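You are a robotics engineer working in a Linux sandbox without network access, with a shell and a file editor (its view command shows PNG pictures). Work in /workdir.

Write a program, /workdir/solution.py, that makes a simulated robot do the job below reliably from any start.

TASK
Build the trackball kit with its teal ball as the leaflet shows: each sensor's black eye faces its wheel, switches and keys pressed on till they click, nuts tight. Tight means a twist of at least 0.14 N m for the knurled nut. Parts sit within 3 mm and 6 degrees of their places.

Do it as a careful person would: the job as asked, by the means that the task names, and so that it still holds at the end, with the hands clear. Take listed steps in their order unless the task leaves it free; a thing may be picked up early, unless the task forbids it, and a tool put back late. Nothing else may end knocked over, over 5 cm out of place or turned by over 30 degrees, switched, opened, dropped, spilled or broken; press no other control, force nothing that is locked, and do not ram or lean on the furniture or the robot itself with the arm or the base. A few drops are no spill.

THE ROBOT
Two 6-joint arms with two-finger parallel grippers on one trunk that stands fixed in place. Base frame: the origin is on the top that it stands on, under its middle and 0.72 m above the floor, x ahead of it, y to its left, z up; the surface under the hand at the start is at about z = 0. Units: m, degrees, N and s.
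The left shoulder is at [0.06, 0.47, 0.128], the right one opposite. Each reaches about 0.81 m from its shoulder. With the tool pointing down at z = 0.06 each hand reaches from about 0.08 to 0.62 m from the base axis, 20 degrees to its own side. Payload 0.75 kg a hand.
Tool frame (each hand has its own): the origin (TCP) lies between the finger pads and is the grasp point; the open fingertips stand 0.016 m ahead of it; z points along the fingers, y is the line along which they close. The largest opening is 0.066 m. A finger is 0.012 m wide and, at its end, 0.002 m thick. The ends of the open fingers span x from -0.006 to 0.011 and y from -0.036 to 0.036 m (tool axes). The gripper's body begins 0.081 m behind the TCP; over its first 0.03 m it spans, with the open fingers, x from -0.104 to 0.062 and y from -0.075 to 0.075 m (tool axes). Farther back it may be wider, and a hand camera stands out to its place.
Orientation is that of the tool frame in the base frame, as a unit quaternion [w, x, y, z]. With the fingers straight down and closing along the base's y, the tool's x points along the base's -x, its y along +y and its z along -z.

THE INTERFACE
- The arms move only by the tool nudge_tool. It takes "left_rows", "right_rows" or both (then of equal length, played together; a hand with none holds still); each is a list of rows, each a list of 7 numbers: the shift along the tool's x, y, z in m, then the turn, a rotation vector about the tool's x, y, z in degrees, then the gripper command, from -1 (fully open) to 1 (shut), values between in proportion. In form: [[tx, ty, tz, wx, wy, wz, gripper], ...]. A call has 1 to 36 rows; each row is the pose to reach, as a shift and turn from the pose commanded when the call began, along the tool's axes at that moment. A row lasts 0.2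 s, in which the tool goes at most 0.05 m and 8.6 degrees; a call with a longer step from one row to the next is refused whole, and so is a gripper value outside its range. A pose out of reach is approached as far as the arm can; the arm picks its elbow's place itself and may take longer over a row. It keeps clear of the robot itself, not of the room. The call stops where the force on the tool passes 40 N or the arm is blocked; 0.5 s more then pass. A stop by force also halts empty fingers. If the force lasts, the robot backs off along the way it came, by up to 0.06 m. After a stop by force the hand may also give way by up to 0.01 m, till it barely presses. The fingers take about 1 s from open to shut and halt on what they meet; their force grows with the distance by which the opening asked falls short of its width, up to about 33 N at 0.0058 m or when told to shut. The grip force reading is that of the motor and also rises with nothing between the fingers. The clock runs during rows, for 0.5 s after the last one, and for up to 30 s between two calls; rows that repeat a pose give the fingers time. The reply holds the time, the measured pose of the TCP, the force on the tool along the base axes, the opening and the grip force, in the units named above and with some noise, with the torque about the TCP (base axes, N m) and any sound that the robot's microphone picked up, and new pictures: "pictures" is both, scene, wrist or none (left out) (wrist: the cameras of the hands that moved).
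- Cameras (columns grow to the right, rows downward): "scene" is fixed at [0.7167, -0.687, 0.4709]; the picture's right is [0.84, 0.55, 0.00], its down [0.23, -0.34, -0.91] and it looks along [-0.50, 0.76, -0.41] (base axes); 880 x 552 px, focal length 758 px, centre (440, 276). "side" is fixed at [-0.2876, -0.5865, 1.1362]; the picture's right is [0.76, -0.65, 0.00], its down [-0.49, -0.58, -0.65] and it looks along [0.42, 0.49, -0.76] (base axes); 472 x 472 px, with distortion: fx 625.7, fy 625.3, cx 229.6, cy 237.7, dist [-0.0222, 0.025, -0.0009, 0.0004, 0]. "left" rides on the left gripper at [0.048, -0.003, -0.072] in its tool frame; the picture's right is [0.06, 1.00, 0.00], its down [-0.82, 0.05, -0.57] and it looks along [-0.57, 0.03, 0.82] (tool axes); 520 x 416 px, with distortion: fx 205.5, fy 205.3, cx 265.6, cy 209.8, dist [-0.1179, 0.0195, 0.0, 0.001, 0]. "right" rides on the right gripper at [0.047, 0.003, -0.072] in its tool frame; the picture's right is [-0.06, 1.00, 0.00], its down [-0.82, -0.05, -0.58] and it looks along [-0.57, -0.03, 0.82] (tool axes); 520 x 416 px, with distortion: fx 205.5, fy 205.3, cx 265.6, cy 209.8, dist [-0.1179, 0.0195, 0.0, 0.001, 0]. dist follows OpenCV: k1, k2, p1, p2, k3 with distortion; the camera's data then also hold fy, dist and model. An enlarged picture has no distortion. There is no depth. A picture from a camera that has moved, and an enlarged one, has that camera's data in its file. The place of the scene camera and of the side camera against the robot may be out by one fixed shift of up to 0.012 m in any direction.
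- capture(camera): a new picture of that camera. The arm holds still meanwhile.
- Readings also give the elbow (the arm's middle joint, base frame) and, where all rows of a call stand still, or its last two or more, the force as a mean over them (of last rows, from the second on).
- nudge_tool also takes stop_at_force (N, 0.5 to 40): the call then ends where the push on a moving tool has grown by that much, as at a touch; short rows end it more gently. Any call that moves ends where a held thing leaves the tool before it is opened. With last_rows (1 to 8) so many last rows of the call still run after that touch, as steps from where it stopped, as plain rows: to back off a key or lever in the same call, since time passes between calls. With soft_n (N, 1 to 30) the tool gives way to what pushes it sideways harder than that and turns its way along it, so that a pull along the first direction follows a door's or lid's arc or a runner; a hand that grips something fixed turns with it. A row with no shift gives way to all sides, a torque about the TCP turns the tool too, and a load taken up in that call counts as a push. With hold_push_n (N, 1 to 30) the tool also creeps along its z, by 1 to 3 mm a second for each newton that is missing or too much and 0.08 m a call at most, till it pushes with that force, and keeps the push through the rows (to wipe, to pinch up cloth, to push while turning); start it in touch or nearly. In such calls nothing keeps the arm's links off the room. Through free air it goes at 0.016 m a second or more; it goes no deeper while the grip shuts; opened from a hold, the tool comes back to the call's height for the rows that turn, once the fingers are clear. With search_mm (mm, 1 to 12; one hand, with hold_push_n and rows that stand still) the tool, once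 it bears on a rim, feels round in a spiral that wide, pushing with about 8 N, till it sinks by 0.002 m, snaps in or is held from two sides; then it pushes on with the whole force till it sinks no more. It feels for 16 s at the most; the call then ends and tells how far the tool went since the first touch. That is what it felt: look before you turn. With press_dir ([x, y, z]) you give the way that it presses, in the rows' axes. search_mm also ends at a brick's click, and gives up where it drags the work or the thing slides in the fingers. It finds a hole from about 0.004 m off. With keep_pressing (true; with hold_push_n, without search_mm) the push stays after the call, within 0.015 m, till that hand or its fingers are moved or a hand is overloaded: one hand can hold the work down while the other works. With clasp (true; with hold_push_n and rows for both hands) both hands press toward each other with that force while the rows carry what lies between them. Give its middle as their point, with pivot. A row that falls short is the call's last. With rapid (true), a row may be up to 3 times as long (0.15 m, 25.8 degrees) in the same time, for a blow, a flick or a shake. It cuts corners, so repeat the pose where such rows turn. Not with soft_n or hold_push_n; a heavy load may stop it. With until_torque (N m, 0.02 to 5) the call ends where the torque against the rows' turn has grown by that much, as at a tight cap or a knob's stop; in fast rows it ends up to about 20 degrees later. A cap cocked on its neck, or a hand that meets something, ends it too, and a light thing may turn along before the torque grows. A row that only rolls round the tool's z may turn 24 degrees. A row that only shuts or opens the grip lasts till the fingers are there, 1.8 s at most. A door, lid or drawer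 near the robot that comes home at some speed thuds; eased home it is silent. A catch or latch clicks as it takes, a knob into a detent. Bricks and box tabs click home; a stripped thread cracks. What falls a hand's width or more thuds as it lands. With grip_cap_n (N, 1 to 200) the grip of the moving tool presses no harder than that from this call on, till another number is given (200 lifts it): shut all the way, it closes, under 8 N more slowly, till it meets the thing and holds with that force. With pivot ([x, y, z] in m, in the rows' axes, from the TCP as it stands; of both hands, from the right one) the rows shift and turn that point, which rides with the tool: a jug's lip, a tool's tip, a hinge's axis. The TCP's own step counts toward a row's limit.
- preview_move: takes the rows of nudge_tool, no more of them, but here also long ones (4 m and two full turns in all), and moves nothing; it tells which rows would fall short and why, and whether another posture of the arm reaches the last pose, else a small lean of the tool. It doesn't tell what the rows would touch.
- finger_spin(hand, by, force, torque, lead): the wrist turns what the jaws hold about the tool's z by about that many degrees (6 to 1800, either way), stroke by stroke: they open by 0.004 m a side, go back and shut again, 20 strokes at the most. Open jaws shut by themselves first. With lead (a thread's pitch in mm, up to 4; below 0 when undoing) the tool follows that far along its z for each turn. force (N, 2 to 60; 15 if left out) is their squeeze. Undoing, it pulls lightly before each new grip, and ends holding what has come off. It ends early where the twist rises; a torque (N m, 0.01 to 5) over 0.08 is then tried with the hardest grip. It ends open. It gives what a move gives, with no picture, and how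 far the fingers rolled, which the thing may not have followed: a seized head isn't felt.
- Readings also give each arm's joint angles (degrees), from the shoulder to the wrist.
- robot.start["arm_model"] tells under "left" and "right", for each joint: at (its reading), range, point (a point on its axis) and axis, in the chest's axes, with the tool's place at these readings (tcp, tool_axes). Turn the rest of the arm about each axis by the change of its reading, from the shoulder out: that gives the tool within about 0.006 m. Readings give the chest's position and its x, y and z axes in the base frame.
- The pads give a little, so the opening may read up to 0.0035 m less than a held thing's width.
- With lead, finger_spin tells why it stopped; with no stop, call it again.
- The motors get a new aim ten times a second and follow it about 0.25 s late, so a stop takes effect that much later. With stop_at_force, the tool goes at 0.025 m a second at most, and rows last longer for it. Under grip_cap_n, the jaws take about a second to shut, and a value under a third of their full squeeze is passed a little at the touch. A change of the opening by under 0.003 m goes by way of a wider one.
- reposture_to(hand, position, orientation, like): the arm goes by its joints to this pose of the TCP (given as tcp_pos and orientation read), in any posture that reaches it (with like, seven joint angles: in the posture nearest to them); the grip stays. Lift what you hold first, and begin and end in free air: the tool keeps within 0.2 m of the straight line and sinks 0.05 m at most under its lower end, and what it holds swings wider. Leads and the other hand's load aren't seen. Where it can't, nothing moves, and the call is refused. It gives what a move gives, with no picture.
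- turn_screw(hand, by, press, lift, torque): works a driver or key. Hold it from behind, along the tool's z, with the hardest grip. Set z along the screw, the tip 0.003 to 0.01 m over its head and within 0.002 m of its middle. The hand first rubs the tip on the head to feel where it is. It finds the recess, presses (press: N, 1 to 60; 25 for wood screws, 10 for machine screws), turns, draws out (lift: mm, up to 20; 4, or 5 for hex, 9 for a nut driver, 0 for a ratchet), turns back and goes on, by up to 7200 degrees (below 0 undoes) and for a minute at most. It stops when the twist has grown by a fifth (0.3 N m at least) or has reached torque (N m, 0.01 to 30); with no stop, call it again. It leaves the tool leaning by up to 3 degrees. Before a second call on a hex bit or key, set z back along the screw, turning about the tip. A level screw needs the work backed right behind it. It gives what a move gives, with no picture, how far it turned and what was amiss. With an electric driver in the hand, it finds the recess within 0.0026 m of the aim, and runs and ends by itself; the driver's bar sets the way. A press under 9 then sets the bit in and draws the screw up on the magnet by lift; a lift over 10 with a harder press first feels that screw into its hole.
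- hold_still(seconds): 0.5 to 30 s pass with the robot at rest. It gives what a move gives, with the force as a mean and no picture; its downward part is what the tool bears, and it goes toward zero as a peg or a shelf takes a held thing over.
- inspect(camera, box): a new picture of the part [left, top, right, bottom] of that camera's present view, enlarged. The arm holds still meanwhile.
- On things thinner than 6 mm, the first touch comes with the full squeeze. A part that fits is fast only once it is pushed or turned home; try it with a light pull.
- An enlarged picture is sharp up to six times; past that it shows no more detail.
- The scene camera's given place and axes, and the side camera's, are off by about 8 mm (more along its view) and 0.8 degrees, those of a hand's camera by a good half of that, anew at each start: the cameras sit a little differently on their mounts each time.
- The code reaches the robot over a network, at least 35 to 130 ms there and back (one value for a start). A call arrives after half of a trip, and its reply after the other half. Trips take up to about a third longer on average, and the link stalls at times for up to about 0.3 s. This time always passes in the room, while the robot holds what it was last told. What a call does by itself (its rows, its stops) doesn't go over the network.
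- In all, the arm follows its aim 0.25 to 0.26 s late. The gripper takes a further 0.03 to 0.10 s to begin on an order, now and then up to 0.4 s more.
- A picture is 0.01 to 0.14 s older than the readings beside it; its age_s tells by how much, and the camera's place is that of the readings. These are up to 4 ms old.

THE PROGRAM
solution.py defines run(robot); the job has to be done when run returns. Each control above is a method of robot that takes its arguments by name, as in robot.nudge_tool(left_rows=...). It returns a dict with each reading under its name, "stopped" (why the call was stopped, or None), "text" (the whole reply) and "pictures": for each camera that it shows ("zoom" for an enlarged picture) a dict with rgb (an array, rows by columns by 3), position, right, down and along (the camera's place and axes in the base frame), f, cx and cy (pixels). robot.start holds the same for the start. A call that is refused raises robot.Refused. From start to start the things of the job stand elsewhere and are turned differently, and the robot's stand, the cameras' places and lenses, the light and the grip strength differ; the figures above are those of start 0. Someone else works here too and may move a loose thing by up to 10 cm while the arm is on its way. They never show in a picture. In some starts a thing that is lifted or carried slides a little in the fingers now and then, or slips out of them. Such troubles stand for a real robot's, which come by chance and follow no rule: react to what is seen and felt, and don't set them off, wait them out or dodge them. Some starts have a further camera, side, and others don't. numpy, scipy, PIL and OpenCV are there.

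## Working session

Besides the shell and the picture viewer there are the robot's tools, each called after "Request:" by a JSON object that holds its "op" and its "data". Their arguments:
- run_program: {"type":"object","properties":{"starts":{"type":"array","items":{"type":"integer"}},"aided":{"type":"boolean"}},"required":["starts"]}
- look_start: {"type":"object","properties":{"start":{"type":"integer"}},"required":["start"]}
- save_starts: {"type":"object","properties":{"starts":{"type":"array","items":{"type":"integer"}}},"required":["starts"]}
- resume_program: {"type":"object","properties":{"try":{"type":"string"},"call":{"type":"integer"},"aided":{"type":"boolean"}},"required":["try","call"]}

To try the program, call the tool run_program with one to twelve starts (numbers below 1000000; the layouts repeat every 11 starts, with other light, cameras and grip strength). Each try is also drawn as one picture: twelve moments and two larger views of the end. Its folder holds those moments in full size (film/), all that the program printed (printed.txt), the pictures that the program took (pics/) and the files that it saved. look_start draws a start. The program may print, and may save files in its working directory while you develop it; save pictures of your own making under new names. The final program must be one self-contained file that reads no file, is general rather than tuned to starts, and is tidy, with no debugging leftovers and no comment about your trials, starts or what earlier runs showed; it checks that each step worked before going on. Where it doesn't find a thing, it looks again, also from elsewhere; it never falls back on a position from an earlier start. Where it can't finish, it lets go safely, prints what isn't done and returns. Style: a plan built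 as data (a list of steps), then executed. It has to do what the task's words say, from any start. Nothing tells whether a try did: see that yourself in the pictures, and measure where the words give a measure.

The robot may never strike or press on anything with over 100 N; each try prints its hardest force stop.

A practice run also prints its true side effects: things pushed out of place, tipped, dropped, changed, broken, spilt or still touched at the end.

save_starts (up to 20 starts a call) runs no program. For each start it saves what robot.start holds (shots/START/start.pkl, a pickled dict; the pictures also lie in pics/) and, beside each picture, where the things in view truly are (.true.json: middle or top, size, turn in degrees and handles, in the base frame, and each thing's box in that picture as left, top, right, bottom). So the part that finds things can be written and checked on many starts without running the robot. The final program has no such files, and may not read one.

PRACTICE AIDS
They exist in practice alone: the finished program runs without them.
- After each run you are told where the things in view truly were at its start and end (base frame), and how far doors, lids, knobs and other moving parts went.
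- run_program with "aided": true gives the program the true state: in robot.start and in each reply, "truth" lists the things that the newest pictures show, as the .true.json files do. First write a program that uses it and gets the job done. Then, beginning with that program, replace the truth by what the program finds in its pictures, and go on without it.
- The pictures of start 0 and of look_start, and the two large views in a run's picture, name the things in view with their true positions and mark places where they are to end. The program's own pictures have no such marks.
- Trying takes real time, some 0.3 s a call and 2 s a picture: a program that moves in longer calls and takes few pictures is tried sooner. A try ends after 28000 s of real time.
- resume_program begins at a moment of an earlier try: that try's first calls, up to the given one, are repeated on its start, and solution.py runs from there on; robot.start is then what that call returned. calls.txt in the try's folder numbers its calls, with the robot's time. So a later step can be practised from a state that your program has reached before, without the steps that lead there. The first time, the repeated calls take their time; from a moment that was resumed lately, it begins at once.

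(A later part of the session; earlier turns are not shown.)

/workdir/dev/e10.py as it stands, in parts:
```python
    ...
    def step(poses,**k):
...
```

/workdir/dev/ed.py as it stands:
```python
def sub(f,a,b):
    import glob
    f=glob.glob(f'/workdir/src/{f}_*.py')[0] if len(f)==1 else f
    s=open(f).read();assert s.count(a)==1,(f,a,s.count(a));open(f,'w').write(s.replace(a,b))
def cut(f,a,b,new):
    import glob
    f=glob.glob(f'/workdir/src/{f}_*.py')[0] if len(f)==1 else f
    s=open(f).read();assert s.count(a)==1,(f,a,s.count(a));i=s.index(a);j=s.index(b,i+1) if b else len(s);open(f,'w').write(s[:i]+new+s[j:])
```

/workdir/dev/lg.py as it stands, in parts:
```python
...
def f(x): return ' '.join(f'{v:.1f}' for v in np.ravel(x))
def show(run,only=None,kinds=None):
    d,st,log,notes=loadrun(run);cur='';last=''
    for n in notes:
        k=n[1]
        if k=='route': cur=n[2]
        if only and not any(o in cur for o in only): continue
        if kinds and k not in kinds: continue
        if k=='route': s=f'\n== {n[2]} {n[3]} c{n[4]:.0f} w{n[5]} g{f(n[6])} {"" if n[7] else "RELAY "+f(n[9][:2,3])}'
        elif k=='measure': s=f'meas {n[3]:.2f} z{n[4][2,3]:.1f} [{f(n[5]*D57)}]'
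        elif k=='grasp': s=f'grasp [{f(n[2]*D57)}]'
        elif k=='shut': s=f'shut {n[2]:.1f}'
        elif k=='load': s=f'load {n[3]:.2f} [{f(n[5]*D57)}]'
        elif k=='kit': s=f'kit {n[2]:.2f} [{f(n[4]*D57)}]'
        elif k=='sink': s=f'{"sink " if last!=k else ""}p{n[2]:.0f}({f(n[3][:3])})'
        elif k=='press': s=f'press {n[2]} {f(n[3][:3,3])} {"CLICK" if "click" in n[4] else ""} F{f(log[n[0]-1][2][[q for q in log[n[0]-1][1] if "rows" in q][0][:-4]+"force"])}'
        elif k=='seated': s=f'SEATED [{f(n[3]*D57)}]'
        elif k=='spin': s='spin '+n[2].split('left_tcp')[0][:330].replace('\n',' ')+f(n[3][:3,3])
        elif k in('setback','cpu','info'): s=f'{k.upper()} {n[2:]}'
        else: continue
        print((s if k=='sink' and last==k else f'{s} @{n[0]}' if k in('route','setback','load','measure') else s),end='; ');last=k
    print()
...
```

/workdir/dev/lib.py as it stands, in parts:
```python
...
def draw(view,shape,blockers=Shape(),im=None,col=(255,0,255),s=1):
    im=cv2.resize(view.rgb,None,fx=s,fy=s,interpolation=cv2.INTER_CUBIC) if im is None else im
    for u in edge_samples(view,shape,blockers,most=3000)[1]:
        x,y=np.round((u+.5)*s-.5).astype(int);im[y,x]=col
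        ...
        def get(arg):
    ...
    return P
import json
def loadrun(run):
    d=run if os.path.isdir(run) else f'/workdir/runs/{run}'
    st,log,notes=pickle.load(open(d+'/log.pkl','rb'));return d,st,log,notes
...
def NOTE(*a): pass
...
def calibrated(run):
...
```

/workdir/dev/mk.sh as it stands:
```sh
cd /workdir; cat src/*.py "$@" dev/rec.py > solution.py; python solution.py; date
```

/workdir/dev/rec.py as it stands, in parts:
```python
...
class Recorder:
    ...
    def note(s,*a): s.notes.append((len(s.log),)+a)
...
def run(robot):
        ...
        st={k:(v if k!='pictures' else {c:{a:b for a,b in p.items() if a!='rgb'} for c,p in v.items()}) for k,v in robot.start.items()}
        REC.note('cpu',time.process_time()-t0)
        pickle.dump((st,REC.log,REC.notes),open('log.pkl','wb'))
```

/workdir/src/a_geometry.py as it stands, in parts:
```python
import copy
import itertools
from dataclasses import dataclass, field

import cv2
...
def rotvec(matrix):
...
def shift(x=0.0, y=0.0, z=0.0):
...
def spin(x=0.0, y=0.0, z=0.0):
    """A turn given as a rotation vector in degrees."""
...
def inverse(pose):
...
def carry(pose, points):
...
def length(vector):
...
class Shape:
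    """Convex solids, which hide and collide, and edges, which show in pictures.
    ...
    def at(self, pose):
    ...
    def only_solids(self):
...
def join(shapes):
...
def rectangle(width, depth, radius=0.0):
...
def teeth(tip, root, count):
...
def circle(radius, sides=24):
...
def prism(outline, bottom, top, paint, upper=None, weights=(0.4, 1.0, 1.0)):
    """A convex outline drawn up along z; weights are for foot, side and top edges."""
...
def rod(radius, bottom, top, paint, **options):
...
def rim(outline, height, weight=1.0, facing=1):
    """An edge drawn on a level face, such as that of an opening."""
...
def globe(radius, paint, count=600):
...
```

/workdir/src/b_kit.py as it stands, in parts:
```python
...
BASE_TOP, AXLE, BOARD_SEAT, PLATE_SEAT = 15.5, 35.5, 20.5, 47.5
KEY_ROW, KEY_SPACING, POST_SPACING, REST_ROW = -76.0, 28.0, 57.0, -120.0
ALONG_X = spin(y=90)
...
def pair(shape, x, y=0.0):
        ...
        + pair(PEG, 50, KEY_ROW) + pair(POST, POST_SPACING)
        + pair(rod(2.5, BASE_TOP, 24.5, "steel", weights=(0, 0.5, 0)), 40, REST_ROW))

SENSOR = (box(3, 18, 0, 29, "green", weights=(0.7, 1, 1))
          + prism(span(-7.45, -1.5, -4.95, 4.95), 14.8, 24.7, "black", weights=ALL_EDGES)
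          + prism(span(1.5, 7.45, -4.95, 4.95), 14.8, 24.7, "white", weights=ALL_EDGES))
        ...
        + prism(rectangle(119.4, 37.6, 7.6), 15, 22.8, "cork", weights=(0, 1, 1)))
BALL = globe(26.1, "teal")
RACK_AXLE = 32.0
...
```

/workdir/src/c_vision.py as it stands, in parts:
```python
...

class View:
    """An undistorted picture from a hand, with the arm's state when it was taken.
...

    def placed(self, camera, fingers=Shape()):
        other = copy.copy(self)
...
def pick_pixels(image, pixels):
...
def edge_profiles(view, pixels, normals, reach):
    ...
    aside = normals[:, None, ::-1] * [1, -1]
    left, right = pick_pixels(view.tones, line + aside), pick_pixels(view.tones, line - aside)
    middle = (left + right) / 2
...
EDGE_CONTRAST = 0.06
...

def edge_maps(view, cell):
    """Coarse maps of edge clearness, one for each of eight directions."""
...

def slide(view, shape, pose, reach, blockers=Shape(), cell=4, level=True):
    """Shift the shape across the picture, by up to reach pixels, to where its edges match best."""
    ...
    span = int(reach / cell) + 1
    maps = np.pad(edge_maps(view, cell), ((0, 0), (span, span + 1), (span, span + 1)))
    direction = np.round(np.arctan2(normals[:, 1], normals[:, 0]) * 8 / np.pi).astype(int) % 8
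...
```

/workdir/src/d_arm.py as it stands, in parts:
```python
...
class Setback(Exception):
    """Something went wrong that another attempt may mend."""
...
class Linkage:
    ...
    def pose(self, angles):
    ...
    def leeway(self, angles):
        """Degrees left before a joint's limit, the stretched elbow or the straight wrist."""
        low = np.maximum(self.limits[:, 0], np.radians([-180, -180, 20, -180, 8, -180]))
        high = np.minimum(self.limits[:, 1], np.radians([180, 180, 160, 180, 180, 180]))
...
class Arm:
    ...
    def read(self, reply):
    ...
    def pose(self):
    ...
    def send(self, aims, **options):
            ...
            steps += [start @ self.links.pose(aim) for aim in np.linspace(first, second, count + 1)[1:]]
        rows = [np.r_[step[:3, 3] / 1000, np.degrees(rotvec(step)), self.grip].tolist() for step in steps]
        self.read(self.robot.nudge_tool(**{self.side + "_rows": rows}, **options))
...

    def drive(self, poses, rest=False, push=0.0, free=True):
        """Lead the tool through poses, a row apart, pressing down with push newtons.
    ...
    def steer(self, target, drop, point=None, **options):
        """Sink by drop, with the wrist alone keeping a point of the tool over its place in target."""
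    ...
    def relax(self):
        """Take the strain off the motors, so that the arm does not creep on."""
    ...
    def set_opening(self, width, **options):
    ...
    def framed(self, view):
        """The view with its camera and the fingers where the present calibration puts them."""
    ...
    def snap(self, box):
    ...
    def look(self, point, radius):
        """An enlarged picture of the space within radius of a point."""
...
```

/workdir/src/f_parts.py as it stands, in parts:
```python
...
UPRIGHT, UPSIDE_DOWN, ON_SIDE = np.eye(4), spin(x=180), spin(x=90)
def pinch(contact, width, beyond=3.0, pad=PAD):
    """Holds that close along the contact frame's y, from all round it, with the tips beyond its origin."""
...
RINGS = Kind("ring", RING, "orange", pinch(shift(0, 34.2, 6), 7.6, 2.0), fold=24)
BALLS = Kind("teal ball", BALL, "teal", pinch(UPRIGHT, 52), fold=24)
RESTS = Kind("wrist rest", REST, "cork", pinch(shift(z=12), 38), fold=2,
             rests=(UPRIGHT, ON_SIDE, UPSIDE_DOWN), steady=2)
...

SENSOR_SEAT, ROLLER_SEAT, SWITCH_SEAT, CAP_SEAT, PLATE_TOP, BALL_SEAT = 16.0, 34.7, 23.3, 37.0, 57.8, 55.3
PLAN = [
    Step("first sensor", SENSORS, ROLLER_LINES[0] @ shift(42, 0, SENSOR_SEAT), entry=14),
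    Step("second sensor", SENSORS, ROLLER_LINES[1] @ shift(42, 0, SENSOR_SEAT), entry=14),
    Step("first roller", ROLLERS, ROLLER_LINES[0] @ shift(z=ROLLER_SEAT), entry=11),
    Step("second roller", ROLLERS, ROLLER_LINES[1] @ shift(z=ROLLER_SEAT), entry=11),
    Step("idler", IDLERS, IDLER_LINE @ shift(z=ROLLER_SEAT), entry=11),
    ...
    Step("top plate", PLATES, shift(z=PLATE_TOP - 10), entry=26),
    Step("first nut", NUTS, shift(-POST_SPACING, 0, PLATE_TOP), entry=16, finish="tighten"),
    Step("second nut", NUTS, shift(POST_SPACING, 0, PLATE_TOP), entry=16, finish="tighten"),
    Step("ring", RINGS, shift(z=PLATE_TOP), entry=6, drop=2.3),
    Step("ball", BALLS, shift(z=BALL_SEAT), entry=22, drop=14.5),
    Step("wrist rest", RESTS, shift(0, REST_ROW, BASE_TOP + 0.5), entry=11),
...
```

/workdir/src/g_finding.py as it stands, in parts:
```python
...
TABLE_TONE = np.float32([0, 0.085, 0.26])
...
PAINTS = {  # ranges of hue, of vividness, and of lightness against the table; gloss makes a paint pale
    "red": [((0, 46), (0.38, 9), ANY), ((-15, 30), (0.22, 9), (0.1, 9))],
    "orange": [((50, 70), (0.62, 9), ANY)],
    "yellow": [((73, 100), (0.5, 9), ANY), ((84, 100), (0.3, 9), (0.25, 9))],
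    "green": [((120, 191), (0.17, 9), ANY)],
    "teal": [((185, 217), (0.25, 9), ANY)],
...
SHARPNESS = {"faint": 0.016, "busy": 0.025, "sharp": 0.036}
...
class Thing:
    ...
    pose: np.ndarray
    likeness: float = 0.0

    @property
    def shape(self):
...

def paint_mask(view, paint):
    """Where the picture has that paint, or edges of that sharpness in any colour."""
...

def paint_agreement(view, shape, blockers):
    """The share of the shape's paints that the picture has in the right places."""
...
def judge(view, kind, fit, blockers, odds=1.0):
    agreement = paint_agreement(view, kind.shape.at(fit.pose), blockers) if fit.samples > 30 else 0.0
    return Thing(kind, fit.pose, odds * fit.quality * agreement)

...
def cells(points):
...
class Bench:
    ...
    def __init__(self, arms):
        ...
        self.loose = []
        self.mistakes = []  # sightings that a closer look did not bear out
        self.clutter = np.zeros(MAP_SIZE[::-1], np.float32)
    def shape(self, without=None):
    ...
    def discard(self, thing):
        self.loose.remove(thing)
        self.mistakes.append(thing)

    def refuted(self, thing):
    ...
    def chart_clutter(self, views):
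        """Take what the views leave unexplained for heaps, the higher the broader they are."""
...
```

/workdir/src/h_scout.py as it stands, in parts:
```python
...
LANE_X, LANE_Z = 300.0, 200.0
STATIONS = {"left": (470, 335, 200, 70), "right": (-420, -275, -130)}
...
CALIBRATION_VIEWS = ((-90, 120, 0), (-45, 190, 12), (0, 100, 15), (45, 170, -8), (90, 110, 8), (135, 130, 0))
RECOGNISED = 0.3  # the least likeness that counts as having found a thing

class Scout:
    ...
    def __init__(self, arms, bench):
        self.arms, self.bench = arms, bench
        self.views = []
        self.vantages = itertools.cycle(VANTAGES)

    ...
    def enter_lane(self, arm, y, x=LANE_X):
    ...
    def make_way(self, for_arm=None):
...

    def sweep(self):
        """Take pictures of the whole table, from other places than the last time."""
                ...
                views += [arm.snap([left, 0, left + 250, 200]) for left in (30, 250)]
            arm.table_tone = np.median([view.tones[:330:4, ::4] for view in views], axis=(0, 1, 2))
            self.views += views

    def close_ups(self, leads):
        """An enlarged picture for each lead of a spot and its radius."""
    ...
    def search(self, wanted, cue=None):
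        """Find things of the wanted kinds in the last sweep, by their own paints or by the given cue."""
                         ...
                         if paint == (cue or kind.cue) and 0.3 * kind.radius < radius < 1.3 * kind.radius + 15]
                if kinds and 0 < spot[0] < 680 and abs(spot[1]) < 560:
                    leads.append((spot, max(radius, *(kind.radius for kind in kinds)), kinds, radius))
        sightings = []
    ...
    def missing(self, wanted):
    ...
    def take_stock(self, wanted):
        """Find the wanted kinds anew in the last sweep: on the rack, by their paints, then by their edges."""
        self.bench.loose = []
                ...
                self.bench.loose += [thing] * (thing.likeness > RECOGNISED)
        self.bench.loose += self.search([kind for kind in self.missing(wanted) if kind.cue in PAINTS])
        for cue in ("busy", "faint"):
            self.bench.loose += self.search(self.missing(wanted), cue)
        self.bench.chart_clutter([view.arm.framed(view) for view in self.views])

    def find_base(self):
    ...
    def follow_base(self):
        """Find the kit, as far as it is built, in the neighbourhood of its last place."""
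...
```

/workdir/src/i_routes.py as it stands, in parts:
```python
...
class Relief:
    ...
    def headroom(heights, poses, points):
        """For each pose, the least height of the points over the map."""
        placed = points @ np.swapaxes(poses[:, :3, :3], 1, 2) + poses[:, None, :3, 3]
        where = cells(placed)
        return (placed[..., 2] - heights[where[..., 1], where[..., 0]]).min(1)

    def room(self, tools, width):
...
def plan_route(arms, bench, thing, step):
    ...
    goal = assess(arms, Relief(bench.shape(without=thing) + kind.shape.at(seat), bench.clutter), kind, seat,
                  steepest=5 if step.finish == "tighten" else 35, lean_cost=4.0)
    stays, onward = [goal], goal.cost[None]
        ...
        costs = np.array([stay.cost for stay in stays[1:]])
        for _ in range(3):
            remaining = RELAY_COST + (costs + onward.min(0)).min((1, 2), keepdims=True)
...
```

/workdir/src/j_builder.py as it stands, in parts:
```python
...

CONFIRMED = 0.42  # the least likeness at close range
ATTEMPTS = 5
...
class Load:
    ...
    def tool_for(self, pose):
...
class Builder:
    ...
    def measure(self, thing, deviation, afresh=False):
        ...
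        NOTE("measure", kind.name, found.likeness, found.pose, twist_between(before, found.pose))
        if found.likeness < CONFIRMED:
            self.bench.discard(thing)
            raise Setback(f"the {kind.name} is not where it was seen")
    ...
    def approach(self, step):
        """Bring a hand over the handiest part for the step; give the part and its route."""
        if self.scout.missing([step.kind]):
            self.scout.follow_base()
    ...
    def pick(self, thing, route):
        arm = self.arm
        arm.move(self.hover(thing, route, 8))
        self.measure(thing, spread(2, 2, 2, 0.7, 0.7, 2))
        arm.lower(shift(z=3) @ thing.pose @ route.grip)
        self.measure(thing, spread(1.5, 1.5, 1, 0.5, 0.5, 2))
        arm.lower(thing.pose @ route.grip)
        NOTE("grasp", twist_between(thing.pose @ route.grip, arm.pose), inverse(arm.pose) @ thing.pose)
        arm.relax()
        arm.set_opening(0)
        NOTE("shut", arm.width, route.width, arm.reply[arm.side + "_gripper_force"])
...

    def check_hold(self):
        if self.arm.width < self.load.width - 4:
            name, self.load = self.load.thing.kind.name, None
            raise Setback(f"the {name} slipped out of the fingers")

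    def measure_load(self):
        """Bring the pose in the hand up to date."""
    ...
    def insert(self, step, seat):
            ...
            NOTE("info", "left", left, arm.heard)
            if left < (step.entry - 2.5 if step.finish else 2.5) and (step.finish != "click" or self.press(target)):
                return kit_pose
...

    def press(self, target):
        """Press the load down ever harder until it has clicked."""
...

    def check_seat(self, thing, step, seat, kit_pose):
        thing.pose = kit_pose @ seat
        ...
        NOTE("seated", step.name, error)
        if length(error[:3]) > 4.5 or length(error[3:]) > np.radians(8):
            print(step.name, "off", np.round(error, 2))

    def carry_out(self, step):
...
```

View /workdir/v/rest.png

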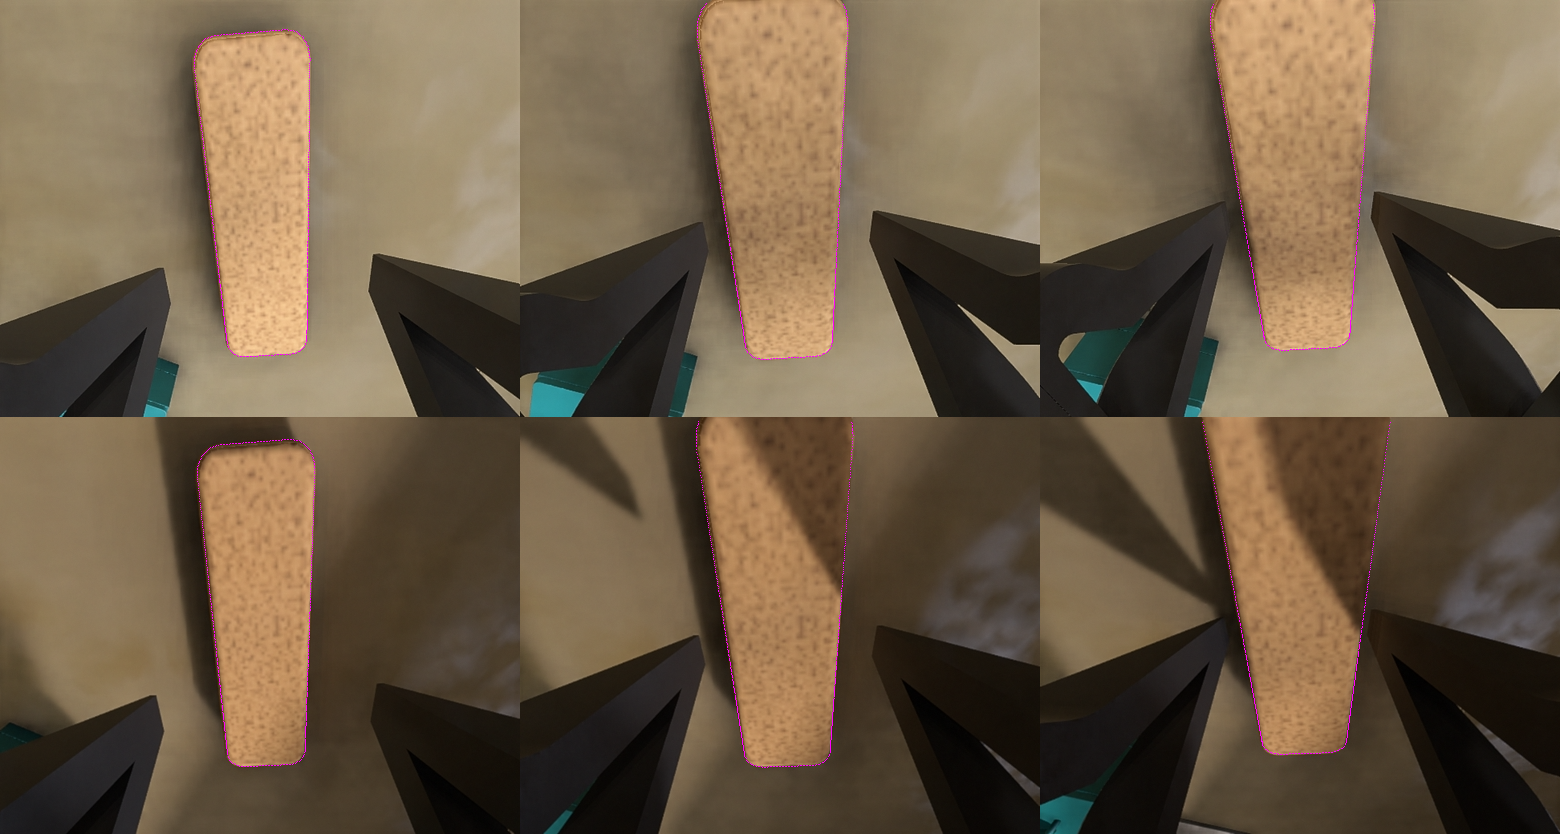

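```bash
cd /workdir/dev; python - <<'E'
from ed import *
# models
sub('b',"57.0, -120.0","57.0, -121.1")
sub('b',"pair(rod(2.5, BASE_TOP, 24.5,","pair(rod(2.75, BASE_TOP, 24.5,")
cut('b','NUT = (','BALL = ','''NUT = (rod(10.3, 3, 15, "steel", weights=(0.3, 0.3, 0)) + rod(7, 0, 3, "steel").only_solids()
       + rim(circle(2.9), 15, 2.5) + rim(teeth(10.6, 9.63, 16), 15)
       + rim(circle(2.9), 0, 2.5, -1) + rim(teeth(10.6, 9.63, 16), 3, 1, -1) + rim(circle(7), 0, 0.5, -1))
REST = (prism(rectangle(120, 37.6, 7.6), 0, 15, "walnut", weights=(0.4, 1, 0.4))
        + prism(rectangle(118.8, 36.55, 7.5), 15, 22.1, "cork", weights=(0, 1, 1)))
''')
sub('b','globe(26.1,','globe(26,')
sub('f','16.0, 34.7, 23.3, 37.0, 57.8, 55.3','15.8, 34.7, 23.3, 37.3, 58.0, 55.7')
sub('f','pinch(UPRIGHT, 52)','pinch(UPRIGHT, 52, 2.5)')
sub('f','pinch(shift(z=12), 38)','pinch(shift(z=12), 38, pad=-6)')
sub('f','entry=22, drop=14.5','entry=22, drop=19.5')
s=open('../src/f_parts.py').read().replace('entry=16, finish="tighten"','entry=15, drop=4, finish="tighten"');open('../src/f_parts.py','w').write(s)

# memory
sub('a','import copy\nimport itertools\n','import copy\nimport functools\nimport itertools\n')
cut('c','class View:','    def placed(','''class Photo:
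    """Pixels; what is worked out from them is kept for the latest few photos only."""

    def __init__(self, rgb):
        self.rgb = rgb


@functools.lru_cache(maxsize=3)
def tones(photo):
    """Lightness and two colour differences, on a logarithmic scale."""
    logs = np.log(cv2.GaussianBlur(photo.rgb.astype(np.float32), (0, 0), 0.8) + 25)
    return cv2.transform(logs, np.float32([[0.33, 0.34, 0.33], [1.0, -1.0, 0.0], [0.5, 0.5, -1.0]]))


class View:
    """An undistorted picture from a hand, with the arm's state when it was taken.

    The camera and the fingers are given in the frame that shapes are fitted in.
    """

    def __init__(self, picture, arm):
        self.arm, self.angles, self.width = arm, arm.angles, arm.width
        self.photo = Photo(picture["rgb"])
        self.focal = picture["f"]
        self.centre = np.array([picture["cx"], picture["cy"]]) - 0.5
        self.size = np.array(self.photo.rgb.shape[1::-1])
        self.camera, self.fingers = arm.mount, Shape()

''')
sub('c','''pick_pixels(view.tones, line + aside), pick_pixels(view.tones, line - aside)''','''(pick_pixels(tones(view.photo), line + sign * aside) for sign in (1, -1))''')
cut('c','def edge_maps(','def slide(','''@functools.lru_cache(maxsize=2)
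def edge_maps(photo, cell):
    """Coarse maps of edge clearness, one for each of eight directions."""
    gx = cv2.Sobel(tones(photo), cv2.CV_32F, 1, 0, scale=0.25)
    gy = cv2.Sobel(tones(photo), cv2.CV_32F, 0, 1, scale=0.25)
    xx, xy, yy = (gx * gx).sum(2), (gx * gy).sum(2), (gy * gy).sum(2)
    window, maps = np.ones((cell | 1, cell | 1), np.uint8), []
    for angle in np.arange(8) * np.pi / 8:
        c, s = np.float32(np.cos(angle)), np.float32(np.sin(angle))
        across = c * c * xx + 2 * c * s * xy + s * s * yy
        clear = across / (across + 4 * (xx + yy - across) + (1.5 * EDGE_CONTRAST) ** 2)
        maps.append(cv2.GaussianBlur(cv2.dilate(clear, window)[::cell, ::cell], (0, 0), 0.7))
    return np.array(maps) - 0.5 * np.mean(maps, axis=0)


''')
sub('c','edge_maps(view, cell), (','edge_maps(view.photo, cell), (')
cut('g','def paint_mask(','def paint_agreement(','''@functools.lru_cache(maxsize=1)
def colours(photo, table_tone):
    """Hue, vividness and lightness, with the colour cast taken out by the table's known tone."""
    light, a, b = cv2.split(cv2.GaussianBlur(tones(photo), (0, 0), 0.8) + (TABLE_TONE - np.float32(table_tone)))
    return (np.degrees(np.arctan2(b, a)) + 90) % 360 - 90, np.hypot(a, b), light


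def paint_mask(view, paint):
    """Where the picture has that paint, or edges of that sharpness in any colour."""
    if paint in SHARPNESS:
        detail = ((tones(view.photo) - cv2.GaussianBlur(tones(view.photo), (0, 0), 1.3)) ** 2).sum(2)
        return cv2.GaussianBlur(detail, (0, 0), 1.2) > SHARPNESS[paint] ** 2
    values = colours(view.photo, tuple(view.arm.table_tone))
    return np.any([np.all([(low <= value) & (value < high) for value, (low, high) in zip(values, ranges)], axis=0)
                   for ranges in PAINTS[paint]], axis=0)


''')
sub('h','[view.tones[:330:4, ::4] for view in views]','[tones(view.photo)[:330:4, ::4].copy() for view in views]')
sub('i','''        placed = points @ np.swapaxes(poses[:, :3, :3], 1, 2) + poses[:, None, :3, 3]
        where = cells(placed)
        return (placed[..., 2] - heights[where[..., 1], where[..., 0]]).min(1)
''','''        placings = (carry(pose, points) for pose in poses)
        return np.array([(placed[:, 2] - heights.T[tuple(cells(placed).T)]).min() for placed in placings])
''')
sub('i','lean_cost=4.0)','lean_cost=6.0)')
sub('d','[-180, -180, 20, -180, 8, -180]','[-180, -180, 33, -180, 8, -180]')
sub('g','''    likeness: float = 0.0
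''','''    likeness: float = 0.0  # by edges and paints
    quality: float = 0.0  # by edges alone
''')
sub('g','odds * fit.quality * agreement)','odds * fit.quality * agreement, fit.quality)')
sub('j','''        if found.likeness < CONFIRMED:
''','''        if found.quality < CONFIRMED or found.likeness < 0.8 * RECOGNISED:
''')
sub('j','# the least likeness at close range','# the least quality of a fit at close range')

# lost things
sub('g','''        self.mistakes = []  #''','''        self.lost = []  # things to look for near their last places
        self.mistakes = []  #''')
sub('g','''        self.mistakes.append(thing)
''','''        self.lost.append(thing)
        self.mistakes.append(thing)
''')
cut('h','    def sweep(','    def close_ups(','''    def sweep(self, near=None):
        """Take pictures of the whole table or the part near a spot, from other places than the last time."""
        self.views, self.near, (ahead, outward) = [], near, next(self.vantages)
        for arm in self.arms:
            views = []
            for y in np.add(STATIONS[arm.side], arm.sign * outward):
                if near is None or abs(y - near[1]) < NEARBY:
                    self.make_way(arm)
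                    arm.grip = -1.0
                    self.enter_lane(arm, y, LANE_X + ahead)
                    views += [arm.snap([left, 0, left + 250, 200]) for left in (30, 250)]
            if near is None:
                arm.table_tone = np.median([tones(view.photo)[:330:4, ::4].copy() for view in views], axis=(0, 1, 2))
            self.views += views

''')
sub('h','''        self.views = []
        self.vantages''','''        self.views, self.near = [], None
        self.vantages''')
sub('h','''RECOGNISED = 0.3''','''NEARBY = 160.0
RECOGNISED = 0.3''')
sub('h','''                if kinds and 0 < spot[0] < 680 and abs(spot[1]) < 560:
''','''                on_table = 0 < spot[0] < 680 and abs(spot[1]) < 560
                if kinds and on_table and (self.near is None or length((spot - self.near)[:2]) < NEARBY):
''')
sub('h','''        self.bench.loose += self.search([kind for kind in self.missing(wanted) if kind.cue in PAINTS])
        for cue in ("busy", "faint"):
            self.bench.loose += self.search(self.missing(wanted), cue)
        self.bench.chart_clutter([view.arm.framed(view) for view in self.views])
''','''        self.add_missing(wanted)
        self.bench.chart_clutter([view.arm.framed(view) for view in self.views])

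    def add_missing(self, wanted):
        """Look for what is missing by its paint, then by its edges."""
        self.bench.loose += self.search([kind for kind in self.missing(wanted) if kind.cue in PAINTS])
        for cue in ("busy", "faint"):
            self.bench.loose += self.search(self.missing(wanted), cue)

    def locate(self, wanted):
        """See to it that the first of the wanted kinds is known: look where things were lost, then everywhere."""
        while self.bench.lost:
            thing = self.bench.lost.pop()
            self.sweep(thing.middle)
            self.add_missing([kind for kind in wanted if kind is thing.kind])
        if self.missing(wanted[:1]):
            self.follow_base()
            self.sweep()
            self.take_stock(wanted)
            NOTE('loose',[(t.kind.name,t.likeness,t.pose) for t in self.bench.loose])
''')
sub('h','''"""Find the wanted kinds anew in the last sweep: on the rack, by their paints, then by their edges."""''','''"""Find the wanted kinds anew in the last sweep, beginning with those on the rack."""''')
cut('j','        if self.scout.missing([step.kind]):','        for _ in range(3):','''        self.scout.locate([later.kind for later in self.remaining])
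''')
cut('j','    def check_hold(','    def measure_load(','''    def check_hold(self):
        if self.arm.width < self.load.width - 4:
            raise Setback(f"the {self.load.thing.kind.name} slipped out of the fingers")

''')
sub('j','''        arm = self.arm
        if not self.load:
            arm.set_opening(arm.width + 8)
''','''        arm = self.arm
        if self.load:
            arm.set_opening(0)
            if arm.width < self.load.width - 4:
                self.bench.lost.append(Thing(self.load.thing.kind, arm.pose))
                self.load = None
        else:
            arm.set_opening(arm.width + 8)
''')
# rolling
cut('d','''        rows = [np.r_[step[:3, 3] / 1000''','    def drive(','''        return self.play([np.r_[step[:3, 3] / 1000, np.degrees(rotvec(step))] for step in steps], aims[-1], **options)

    def play(self, rows, last_aim, **options):
        rows = [np.r_[row, self.grip].tolist() for row in rows]
        self.read(self.robot.nudge_tool(**{self.side + "_rows": rows}, **options))
        self.lead = np.zeros(6) if self.reply["stopped"] else last_aim - self.angles
        return self.reply

    def roll(self, turn, pace=23.0, **options):
        """Turn the last joint alone, clockwise as seen from behind the hand."""
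        rows = [(0, 0, 0, 0, 0, part) for part in np.linspace(0, turn, int(abs(turn) / pace) + 2)[1:]]
        return self.play(rows, self.angles + self.lead - np.radians([0, 0, 0, 0, 0, turn]), **options)

''')
cut('j','    def press(','    def check_seat(','''    def latched(self):
        return self.arm.heard.rfind("snap") > self.arm.heard.rfind("pop")

    def press(self, target):
        """Press the load down ever harder until it has clicked, and once more after that."""
        arm, load = self.arm, self.load
        for force in (7, 10, 13, 17, 21):
            home = self.latched()
            arm.steer(load.tool_for(target), 2.0, load.in_hand[:3, 3], push=force, free=False)
            NOTE("press", force, inverse(target) @ arm.pose @ load.in_hand, arm.reply["text"])
            if home:
                break
        return self.latched()

    def tighten(self):
        arm = self.arm
        arm.relax()
        arm.set_opening(0, grip_cap_n=10)
        for _ in range(12):
            reply = arm.roll(np.degrees(arm.angles[5]) + 135, until_torque=0.1)
            arm.look(arm.pose[:3, 3], 25)
            arm.relax()
            arm.set_opening(30)
            arm.roll(np.degrees(arm.angles[5]) - 135)
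            arm.set_opening(0)
            arm.relax()
            if reply["stopped"]:
                break
        arm.set_opening(0, grip_cap_n=200)

''')
sub('j','''        if length(error[:3]) > 4.5 or length(error[3:]) > np.radians(8):
            print(step.name, "off", np.round(error, 2))
''','''        offsets = carry(thing.pose, thing.kind.hull) - carry(kit_pose @ seat, thing.kind.hull)
        if max(offsets[:, 2].max(), length(offsets.mean(0)[:2])) > 4:
            raise Setback(f"the {step.name} does not sit in its place")
        if step.finish == "click" and not self.latched():
            raise Setback(f"the {step.name} has sprung out again")
''')
sub('j','''if left < (step.entry - 2.5 if step.finish else 2.5) and (step.finish != "click" or self.press(target)):''','''if left < step.entry - 2.5 and self.press(target) if step.finish == "click" else left < 2.5:''')
sub('lib.py','cv2.resize(view.rgb,','cv2.resize(view.photo.rgb,')
sub('lib.py',"import json\n","import json\nView.rgb=property(lambda s:s.photo.rgb)\n")
sub('rec.py',"REC.note('cpu',time.process_time()-t0)","import resource;REC.note('cpu',round(time.process_time()-t0),resource.getrusage(0).ru_maxrss//1024)")
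sub('lg.py',"s=f'{k.upper()} {n[2:]}'","s=k.upper()+' '+' '.join(x if isinstance(x,str) else f(x) for x in n[2:])")
E
cat > eye.py <<'E'
from lib import *
for run in sys.argv[1:]:
    A,view,st,log,notes,base=calibrated(run);out=[]
    for n in notes:
        if n[1]=='route' and 'sensor' in n[2]: out.append('|')
        if n[1] in('measure',) and n[2]=='sensor':
            v=view(n[0]-1);out.append('%.2f/%.2f'%tuple(paint_agreement(v,SENSOR.at(n[4]@spin(z=t)),Shape()) for t in(0,180)))
    print(run,*out)
E
python eye.py 018_start10{0,1,5} 016_start102
```

```text
018_start100 | 0.91/0.35 0.94/0.38 0.97/0.42 0.86/0.31 | 0.70/0.25 0.66/0.25 0.58/0.24 | 0.53/0.60 0.48/0.43 | 0.53/0.59 0.49/0.43
018_start101 | 0.86/0.28 0.83/0.28 0.82/0.28 0.91/0.28 | 0.75/0.28 0.82/0.38 0.82/0.43 0.86/0.35
018_start105 | 0.97/0.41 0.97/0.42 0.97/0.44 0.91/0.36 | 0.77/0.28 0.85/0.34 0.89/0.37 0.68/0.23
016_start102 | 0.78/0.31 0.83/0.40 0.81/0.46 0.84/0.28 | 0.80/0.32 0.80/0.41 0.78/0.47 0.83/0.33
```

```bash
cd /workdir; cat > dev/e11.py <<'E'

PLAN[:]=[PLAN[10],PLAN[11],PLAN[12]]
_t=Builder.tighten
def tighten(self):
    a=self.arm
    NOTE('state',pickle.dumps((a.side,a.lead,a.friction,a.offsets,a.stand,a.mount)))
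    _t(self)
    if 'first' in self.remaining[0].name:
        for k in range(45):
            r=a.play([(0,0,0,0,0,.8)]*3,a.angles+a.lead-np.radians([0,0,0,0,0,.8]))
            if k%5==4: a.look(a.pose[:3,3],60)
            if abs(r[a.side+'_ft_torque'][2])>.5: break
    else:
        for k in range(3):
            r=a.roll(50,1.5,until_torque=.2);a.look(a.pose[:3,3],60)
            if r['stopped']: break
Builder.tighten=tighten
E
sh dev/mk.sh dev/e11.py
```

```text
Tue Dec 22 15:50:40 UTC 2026
```

Request:
{"op": "run_program", "data": {"starts": [101,104,107], "aided": true}}

```text
start 101: the program ran to its end; ended at 883 s after 626 calls; force stops 0; side effects: none; picture: runs/019_start101/film.png
truly, at the start (base frame, m): trackball base middle [0.295, -0.009, 0.036], turned -93.0 degrees; slotted roller middle [0.237, 0.235, 0.032], turned -83.0 degrees; slotted roller middle [0.276, 0.24, 0.032], turned -83.0 degrees; idler roller middle [0.315, 0.255, 0.032], turned -83.0 degrees; wheel sensor middle [0.32, 0.342, 0.015], turned 125.0 degrees; wheel sensor middle [0.182, 0.286, 0.015], turned 93.0 degrees; top plate middle [0.417, 0.164, 0.008], turned -86.0 degrees; thumb wheel ring middle [0.417, 0.353, 0.005], turned 33.0 degrees; resin ball middle [0.268, -0.189, 0.026], turned -94.0 degrees; switch board middle [0.126, -0.032, 0.007], turned -60.0 degrees; wrist rest middle [0.348, -0.181, 0.012], turned -83.0 degrees; knurled nut middle [0.124, 0.14, 0.008], turned 26.0 degrees; knurled nut middle [0.113, 0.085, 0.008], turned -105.0 degrees; key switch middle [0.241, -0.123, 0.011], turned 108.0 degrees; key switch middle [0.316, -0.295, 0.011], turned 102.0 degrees; key cap middle [0.493, -0.267, 0.008], turned 46.0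 degrees
truly, at the end (base frame, m): trackball base middle [0.328, -0.036, 0.036], turned -92.0 degrees; slotted roller middle [0.237, 0.235, 0.032], turned -83.0 degrees; slotted roller middle [0.276, 0.24, 0.032], turned -83.0 degrees; idler roller middle [0.315, 0.255, 0.032], turned -83.0 degrees; wheel sensor middle [0.32, 0.342, 0.015], turned 125.0 degrees; wheel sensor middle [0.182, 0.286, 0.015], turned 93.0 degrees; top plate middle [0.375, -0.039, 0.056], turned -92.0 degrees; thumb wheel ring middle [0.417, 0.353, 0.005], turned 33.0 degrees; resin ball middle [0.268, -0.189, 0.026], turned -94.0 degrees; switch board middle [0.126, -0.032, 0.007], turned -60.0 degrees; wrist rest middle [0.348, -0.181, 0.012], turned -83.0 degrees; knurled nut middle [0.373, -0.095, 0.065], turned -8.0 degrees; knurled nut middle [0.377, 0.019, 0.069], turned -81.0 degrees; key switch middle [0.241, -0.123, 0.011], turned 108.0 degrees; key switch middle [0.316, -0.295, 0.011], turned 102.0 degrees; key cap middle [0.493, -0.267, 0.008], turned 46.0 degrees
second nut: the base is not where it was seen
second nut: the base is not where it was seen
recover stopped in row 6 (right hand): the held thing left the tool; the commanded pose is now the measured one
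second nut: no hand can get hold of the nut

start 104: the program ran to its end; ended at 513 s after 375 calls; force stops 0; side effects: none; picture: runs/019_start104/film.png
truly, at the start (base frame, m): trackball base middle [0.295, -0.015, 0.036], turned -90.0 degrees; slotted roller middle [0.244, 0.247, 0.032], turned -91.0 degrees; slotted roller middle [0.284, 0.246, 0.032], turned -91.0 degrees; idler roller middle [0.325, 0.255, 0.032], turned -91.0 degrees; wheel sensor middle [0.13, 0.267, 0.015], turned 73.0 degrees; wheel sensor middle [0.431, 0.013, 0.015], turned 171.0 degrees; top plate middle [0.473, 0.246, 0.008], turned -130.0 degrees; thumb wheel ring middle [0.284, 0.441, 0.005], turned 168.0 degrees; resin ball middle [0.1, -0.144, 0.026], turned -162.0 degrees; switch board middle [0.153, -0.219, 0.007], turned 7.0 degrees; wrist rest middle [0.404, -0.352, 0.012], turned 24.0 degrees; knurled nut middle [0.161, 0.26, 0.008], turned 34.0 degrees; knurled nut middle [0.231, 0.333, 0.008], turned -134.0 degrees; key switch middle [0.452, -0.069, 0.011], turned 55.0 degrees; key switch middle [0.248, 0.106, 0.011], turned 139.0 degrees; key cap middle [0.118, 0.102, 0.008], turned 105.0 degrees
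truly, at the end (base frame, m): trackball base middle [0.295, -0.014, 0.036], turned -90.0 degrees; slotted roller middle [0.244, 0.247, 0.032], turned -91.0 degrees; slotted roller middle [0.284, 0.246, 0.032], turned -91.0 degrees; idler roller middle [0.325, 0.255, 0.032], turned -91.0 degrees; wheel sensor middle [0.13, 0.267, 0.015], turned 73.0 degrees; wheel sensor middle [0.431, 0.013, 0.015], turned 171.0 degrees; top plate middle [0.342, -0.014, 0.056], turned -90.0 degrees; thumb wheel ring middle [0.284, 0.441, 0.005], turned 168.0 degrees; resin ball middle [0.1, -0.144, 0.026], turned -162.0 degrees; switch board middle [0.153, -0.219, 0.007], turned 7.0 degrees; wrist rest middle [0.404, -0.352, 0.012], turned 24.0 degrees; knurled nut middle [0.161, 0.26, 0.008], turned 34.0 degrees; knurled nut middle [0.341, 0.044, 0.066], turned -118.0 degrees; key switch middle [0.452, -0.069, 0.011], turned 55.0 degrees; key switch middle [0.248, 0.106, 0.011], turned 139.0 degrees; key cap middle [0.118, 0.102, 0.008], turned 105.0 degrees
second nut: no hand can get hold of the nut
second nut: no hand can get hold of the nut
second nut: no hand can get hold of the nut

start 107: the program ran to its end; ended at 811 s after 613 calls; force stops 0; side effects: none; picture: runs/019_start107/film.png
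truly, at the start (base frame, m): trackball base middle [0.305, -0.02, 0.036], turned -87.0 degrees; slotted roller middle [0.209, 0.185, 0.032], turned -76.0 degrees; slotted roller middle [0.248, 0.194, 0.032], turned -76.0 degrees; idler roller middle [0.285, 0.213, 0.032], turned -76.0 degrees; wheel sensor middle [0.436, 0.062, 0.015], turned 124.0 degrees; wheel sensor middle [0.393, 0.323, 0.015], turned -138.0 degrees; top plate middle [0.447, 0.214, 0.008], turned -107.0 degrees; thumb wheel ring middle [0.367, 0.394, 0.005], turned 23.0 degrees; resin ball middle [0.428, -0.17, 0.033], turned -85.0 degrees; switch board middle [0.147, -0.085, 0.007], turned 78.0 degrees; wrist rest middle [0.135, -0.218, 0.012], turned 156.0 degrees; knurled nut middle [0.083, 0.139, 0.008], turned 29.0 degrees; knurled nut middle [0.142, 0.153, 0.008], turned -144.0 degrees; key switch middle [0.406, -0.24, 0.011], turned 127.0 degrees; key switch middle [0.475, -0.052, 0.011], turned -141.0 degrees; key cap middle [0.465, -0.313, 0.008], turned -52.0 degrees
truly, at the end (base frame, m): trackball base middle [0.312, -0.036, 0.036], turned -97.0 degrees; slotted roller middle [0.209, 0.185, 0.032], turned -76.0 degrees; slotted roller middle [0.248, 0.194, 0.032], turned -76.0 degrees; idler roller middle [0.285, 0.213, 0.032], turned -76.0 degrees; wheel sensor middle [0.436, 0.062, 0.015], turned 124.0 degrees; wheel sensor middle [0.393, 0.323, 0.015], turned -138.0 degrees; top plate middle [0.359, -0.041, 0.056], turned -97.0 degrees; thumb wheel ring middle [0.367, 0.394, 0.005], turned 23.0 degrees; resin ball middle [0.428, -0.17, 0.033], turned -85.0 degrees; switch board middle [0.147, -0.085, 0.007], turned 78.0 degrees; wrist rest middle [0.135, -0.218, 0.012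], turned 156.0 degrees; knurled nut middle [0.365, 0.015, 0.065], turned 35.0 degrees; knurled nut middle [0.352, -0.098, 0.067], turned -99.0 degrees; key switch middle [0.406, -0.24, 0.011], turned 127.0 degrees; key switch middle [0.475, -0.052, 0.011], turned -141.0 degrees; key cap middle [0.465, -0.313, 0.008], turned -52.0 degrees
first nut: the base is not where it was seen
first nut: stopped in row 9 (left hand): the held thing left the tool; the commanded pose is now the measured one
first nut: the first nut does not go in
```

```bash
cd /workdir; cat > dev/nt.py <<'E'
from lib import *
# nt.py run [which] : nut strokes
run=sys.argv[1];A,view,st,log,notes,base=calibrated(run)
starts=[n[0] for n in notes if n[1]=='state']
for s in (starts if len(sys.argv)<3 else [starts[int(sys.argv[2])]]):
    print('---',run,s);p0=None
    for i in range(s,min([n[0] for n in notes if n[0]>s and n[1]!='info']+[len(log)])):
        n,kw,r=log[i]
        if n=='inspect':
            T=r.get('truth',[]);nut=[t for t in T if t['name']=='knurled nut' and length(np.array(t['centre'])*1e3-a.pose[:3,3])<40];b=[t for t in T if t['name'] in('top plate',)]
            print('   truth',[(round(t['centre'][2]*1e3,1),round(t['yaw'])) for t in nut],[(np.round(np.array(t['centre'][:2])*1e3,1).tolist(),t['yaw']) for t in b]);continue
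        h=kw.get('hand') or [q for q in kw if 'rows' in q][0][:-5];a=A[h];a.read(r);rows=kw[h+'_rows'];p=carry(a.pose,[0,0,13]);p0=p if p0 is None else p0
        if abs(rows[-1][5])>.5 and not any(rows[-1][:5]): print(i,h[0],'roll',round(rows[-1][5],1),'->',round(np.degrees(a.angles[5]),1),(p-p0).round(1),'F',r[h+'_force'],'Tz',r[h+'_ft_torque'][2],'w',round(a.width,1),r[h+'_gripper_force'],r.get('heard') or '',(r['stopped'] or '')[:90])
E
python dev/nt.py 019_start101 0; python dev/nt.py 019_start107 | cut -c1-150 | head -90
```

```text
Traceback (most recent call last):
  File "/workdir/dev/nt.py", line 1, in <module>
    from lib import *
  File "/workdir/dev/lib.py", line 3, in <module>
    for _f in sorted(glob.glob('/workdir/src/*.py')): exec(compile(open(_f).read(),_f,'exec'))
                                                      ~~~~^^^^^^^^^^^^^^^^^^^^^^^^^^^^^^^^^^^^
  File "/workdir/src/a_geometry.py", line 8, in <module>
    from scipy.spatial import ConvexHull
    from ._kdtree import *
    from ._ckdtree import cKDTree, cKDTreeNode  # type: ignore[import-not-found]
    ^^^^^^^^^^^^^^^^^^^^^^^^^^^^^^^^^^^^^^^^^^
  File "scipy/spatial/_ckdtree.pyx", line 11, in init scipy.spatial._ckdtree
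    from ._base import *
    from ._sputils import (asmatrix, check_reshape_kwargs, check_shape,
                           get_sum_dtype, isdense, isscalarlike, _todata,
                           matrix, validateaxis, getdtype, is_pydata_spmatrix)
    from scipy._lib._util import np_long, np_ulong
    from scipy._lib._array_api import (Array, array_namespace, is_lazy_array,
                                       is_numpy, is_marray, xp_result_device,
                                       xp_size, xp_result_type)
    from scipy._lib.array_api_compat import (
    ...<11 lines>...
    )
    from numpy import *  # noqa: F403  # pyright: ignore[reportWildcardImportFromLibrary]
    ^^^^^^^^^^^^^^^^^^^
  File "<frozen importlib._bootstrap>", line 1418, in _handle_fromlist
  File "<frozen importlib._bootstrap>", line 1420, in _handle_fromlist
    import numpy.f2py as f2py
    from . import diagnose, f2py2e
    from . import (
    ...<8 lines>...
    )
    from .crackfortran import markoutercomma
    from pathlib import Path
    from ._local import *
    import ntpath
  File "<frozen importlib._bootstrap>", line 1360, in _find_and_load
  File "<frozen importlib._bootstrap>", line 1331, in _find_and_load_unlocked
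  File "<frozen importlib._bootstrap>", line 935, in _load_unlocked
  File "<frozen importlib._bootstrap>", line 1176, in exec_module
  File "<frozen ntpath>", line 172, in <module>
  File "/workdir/dev/nt.py", line 3, in <module>
    run=sys.argv[1];A,view,st,log,notes,base=calibrated(run)
                                             ^^^^^^^^^^
NameError: name 'calibrated' is not defined
Traceback (most recent call last):
  File "/workdir/dev/nt.py", line 1, in <module>
    from lib import *
  File "/workdir/dev/lib.py", line 3, in <module>
    for _f in sorted(glob.glob('/workdir/src/*.py')): exec(compile(open(_f).read(),_f,'exec'))
                                                      ~~~~^^^^^^^^^^^^^^^^^^^^^^^^^^^^^^^^^^^^
  File "/workdir/src/a_geometry.py", line 8, in <module>
    from scipy.spatial import ConvexHull
  File "scipy/spatial/_ckdtree.pyx", line 11, in init scipy.spatial._ckdtree
  File "/workdir/dev/nt.py", line 3, in <module>
    run=sys.argv[1];A,view,st,log,notes,base=calibrated(run)
                                             ^^^^^^^^^^
NameError: name 'calibrated' is not defined
```

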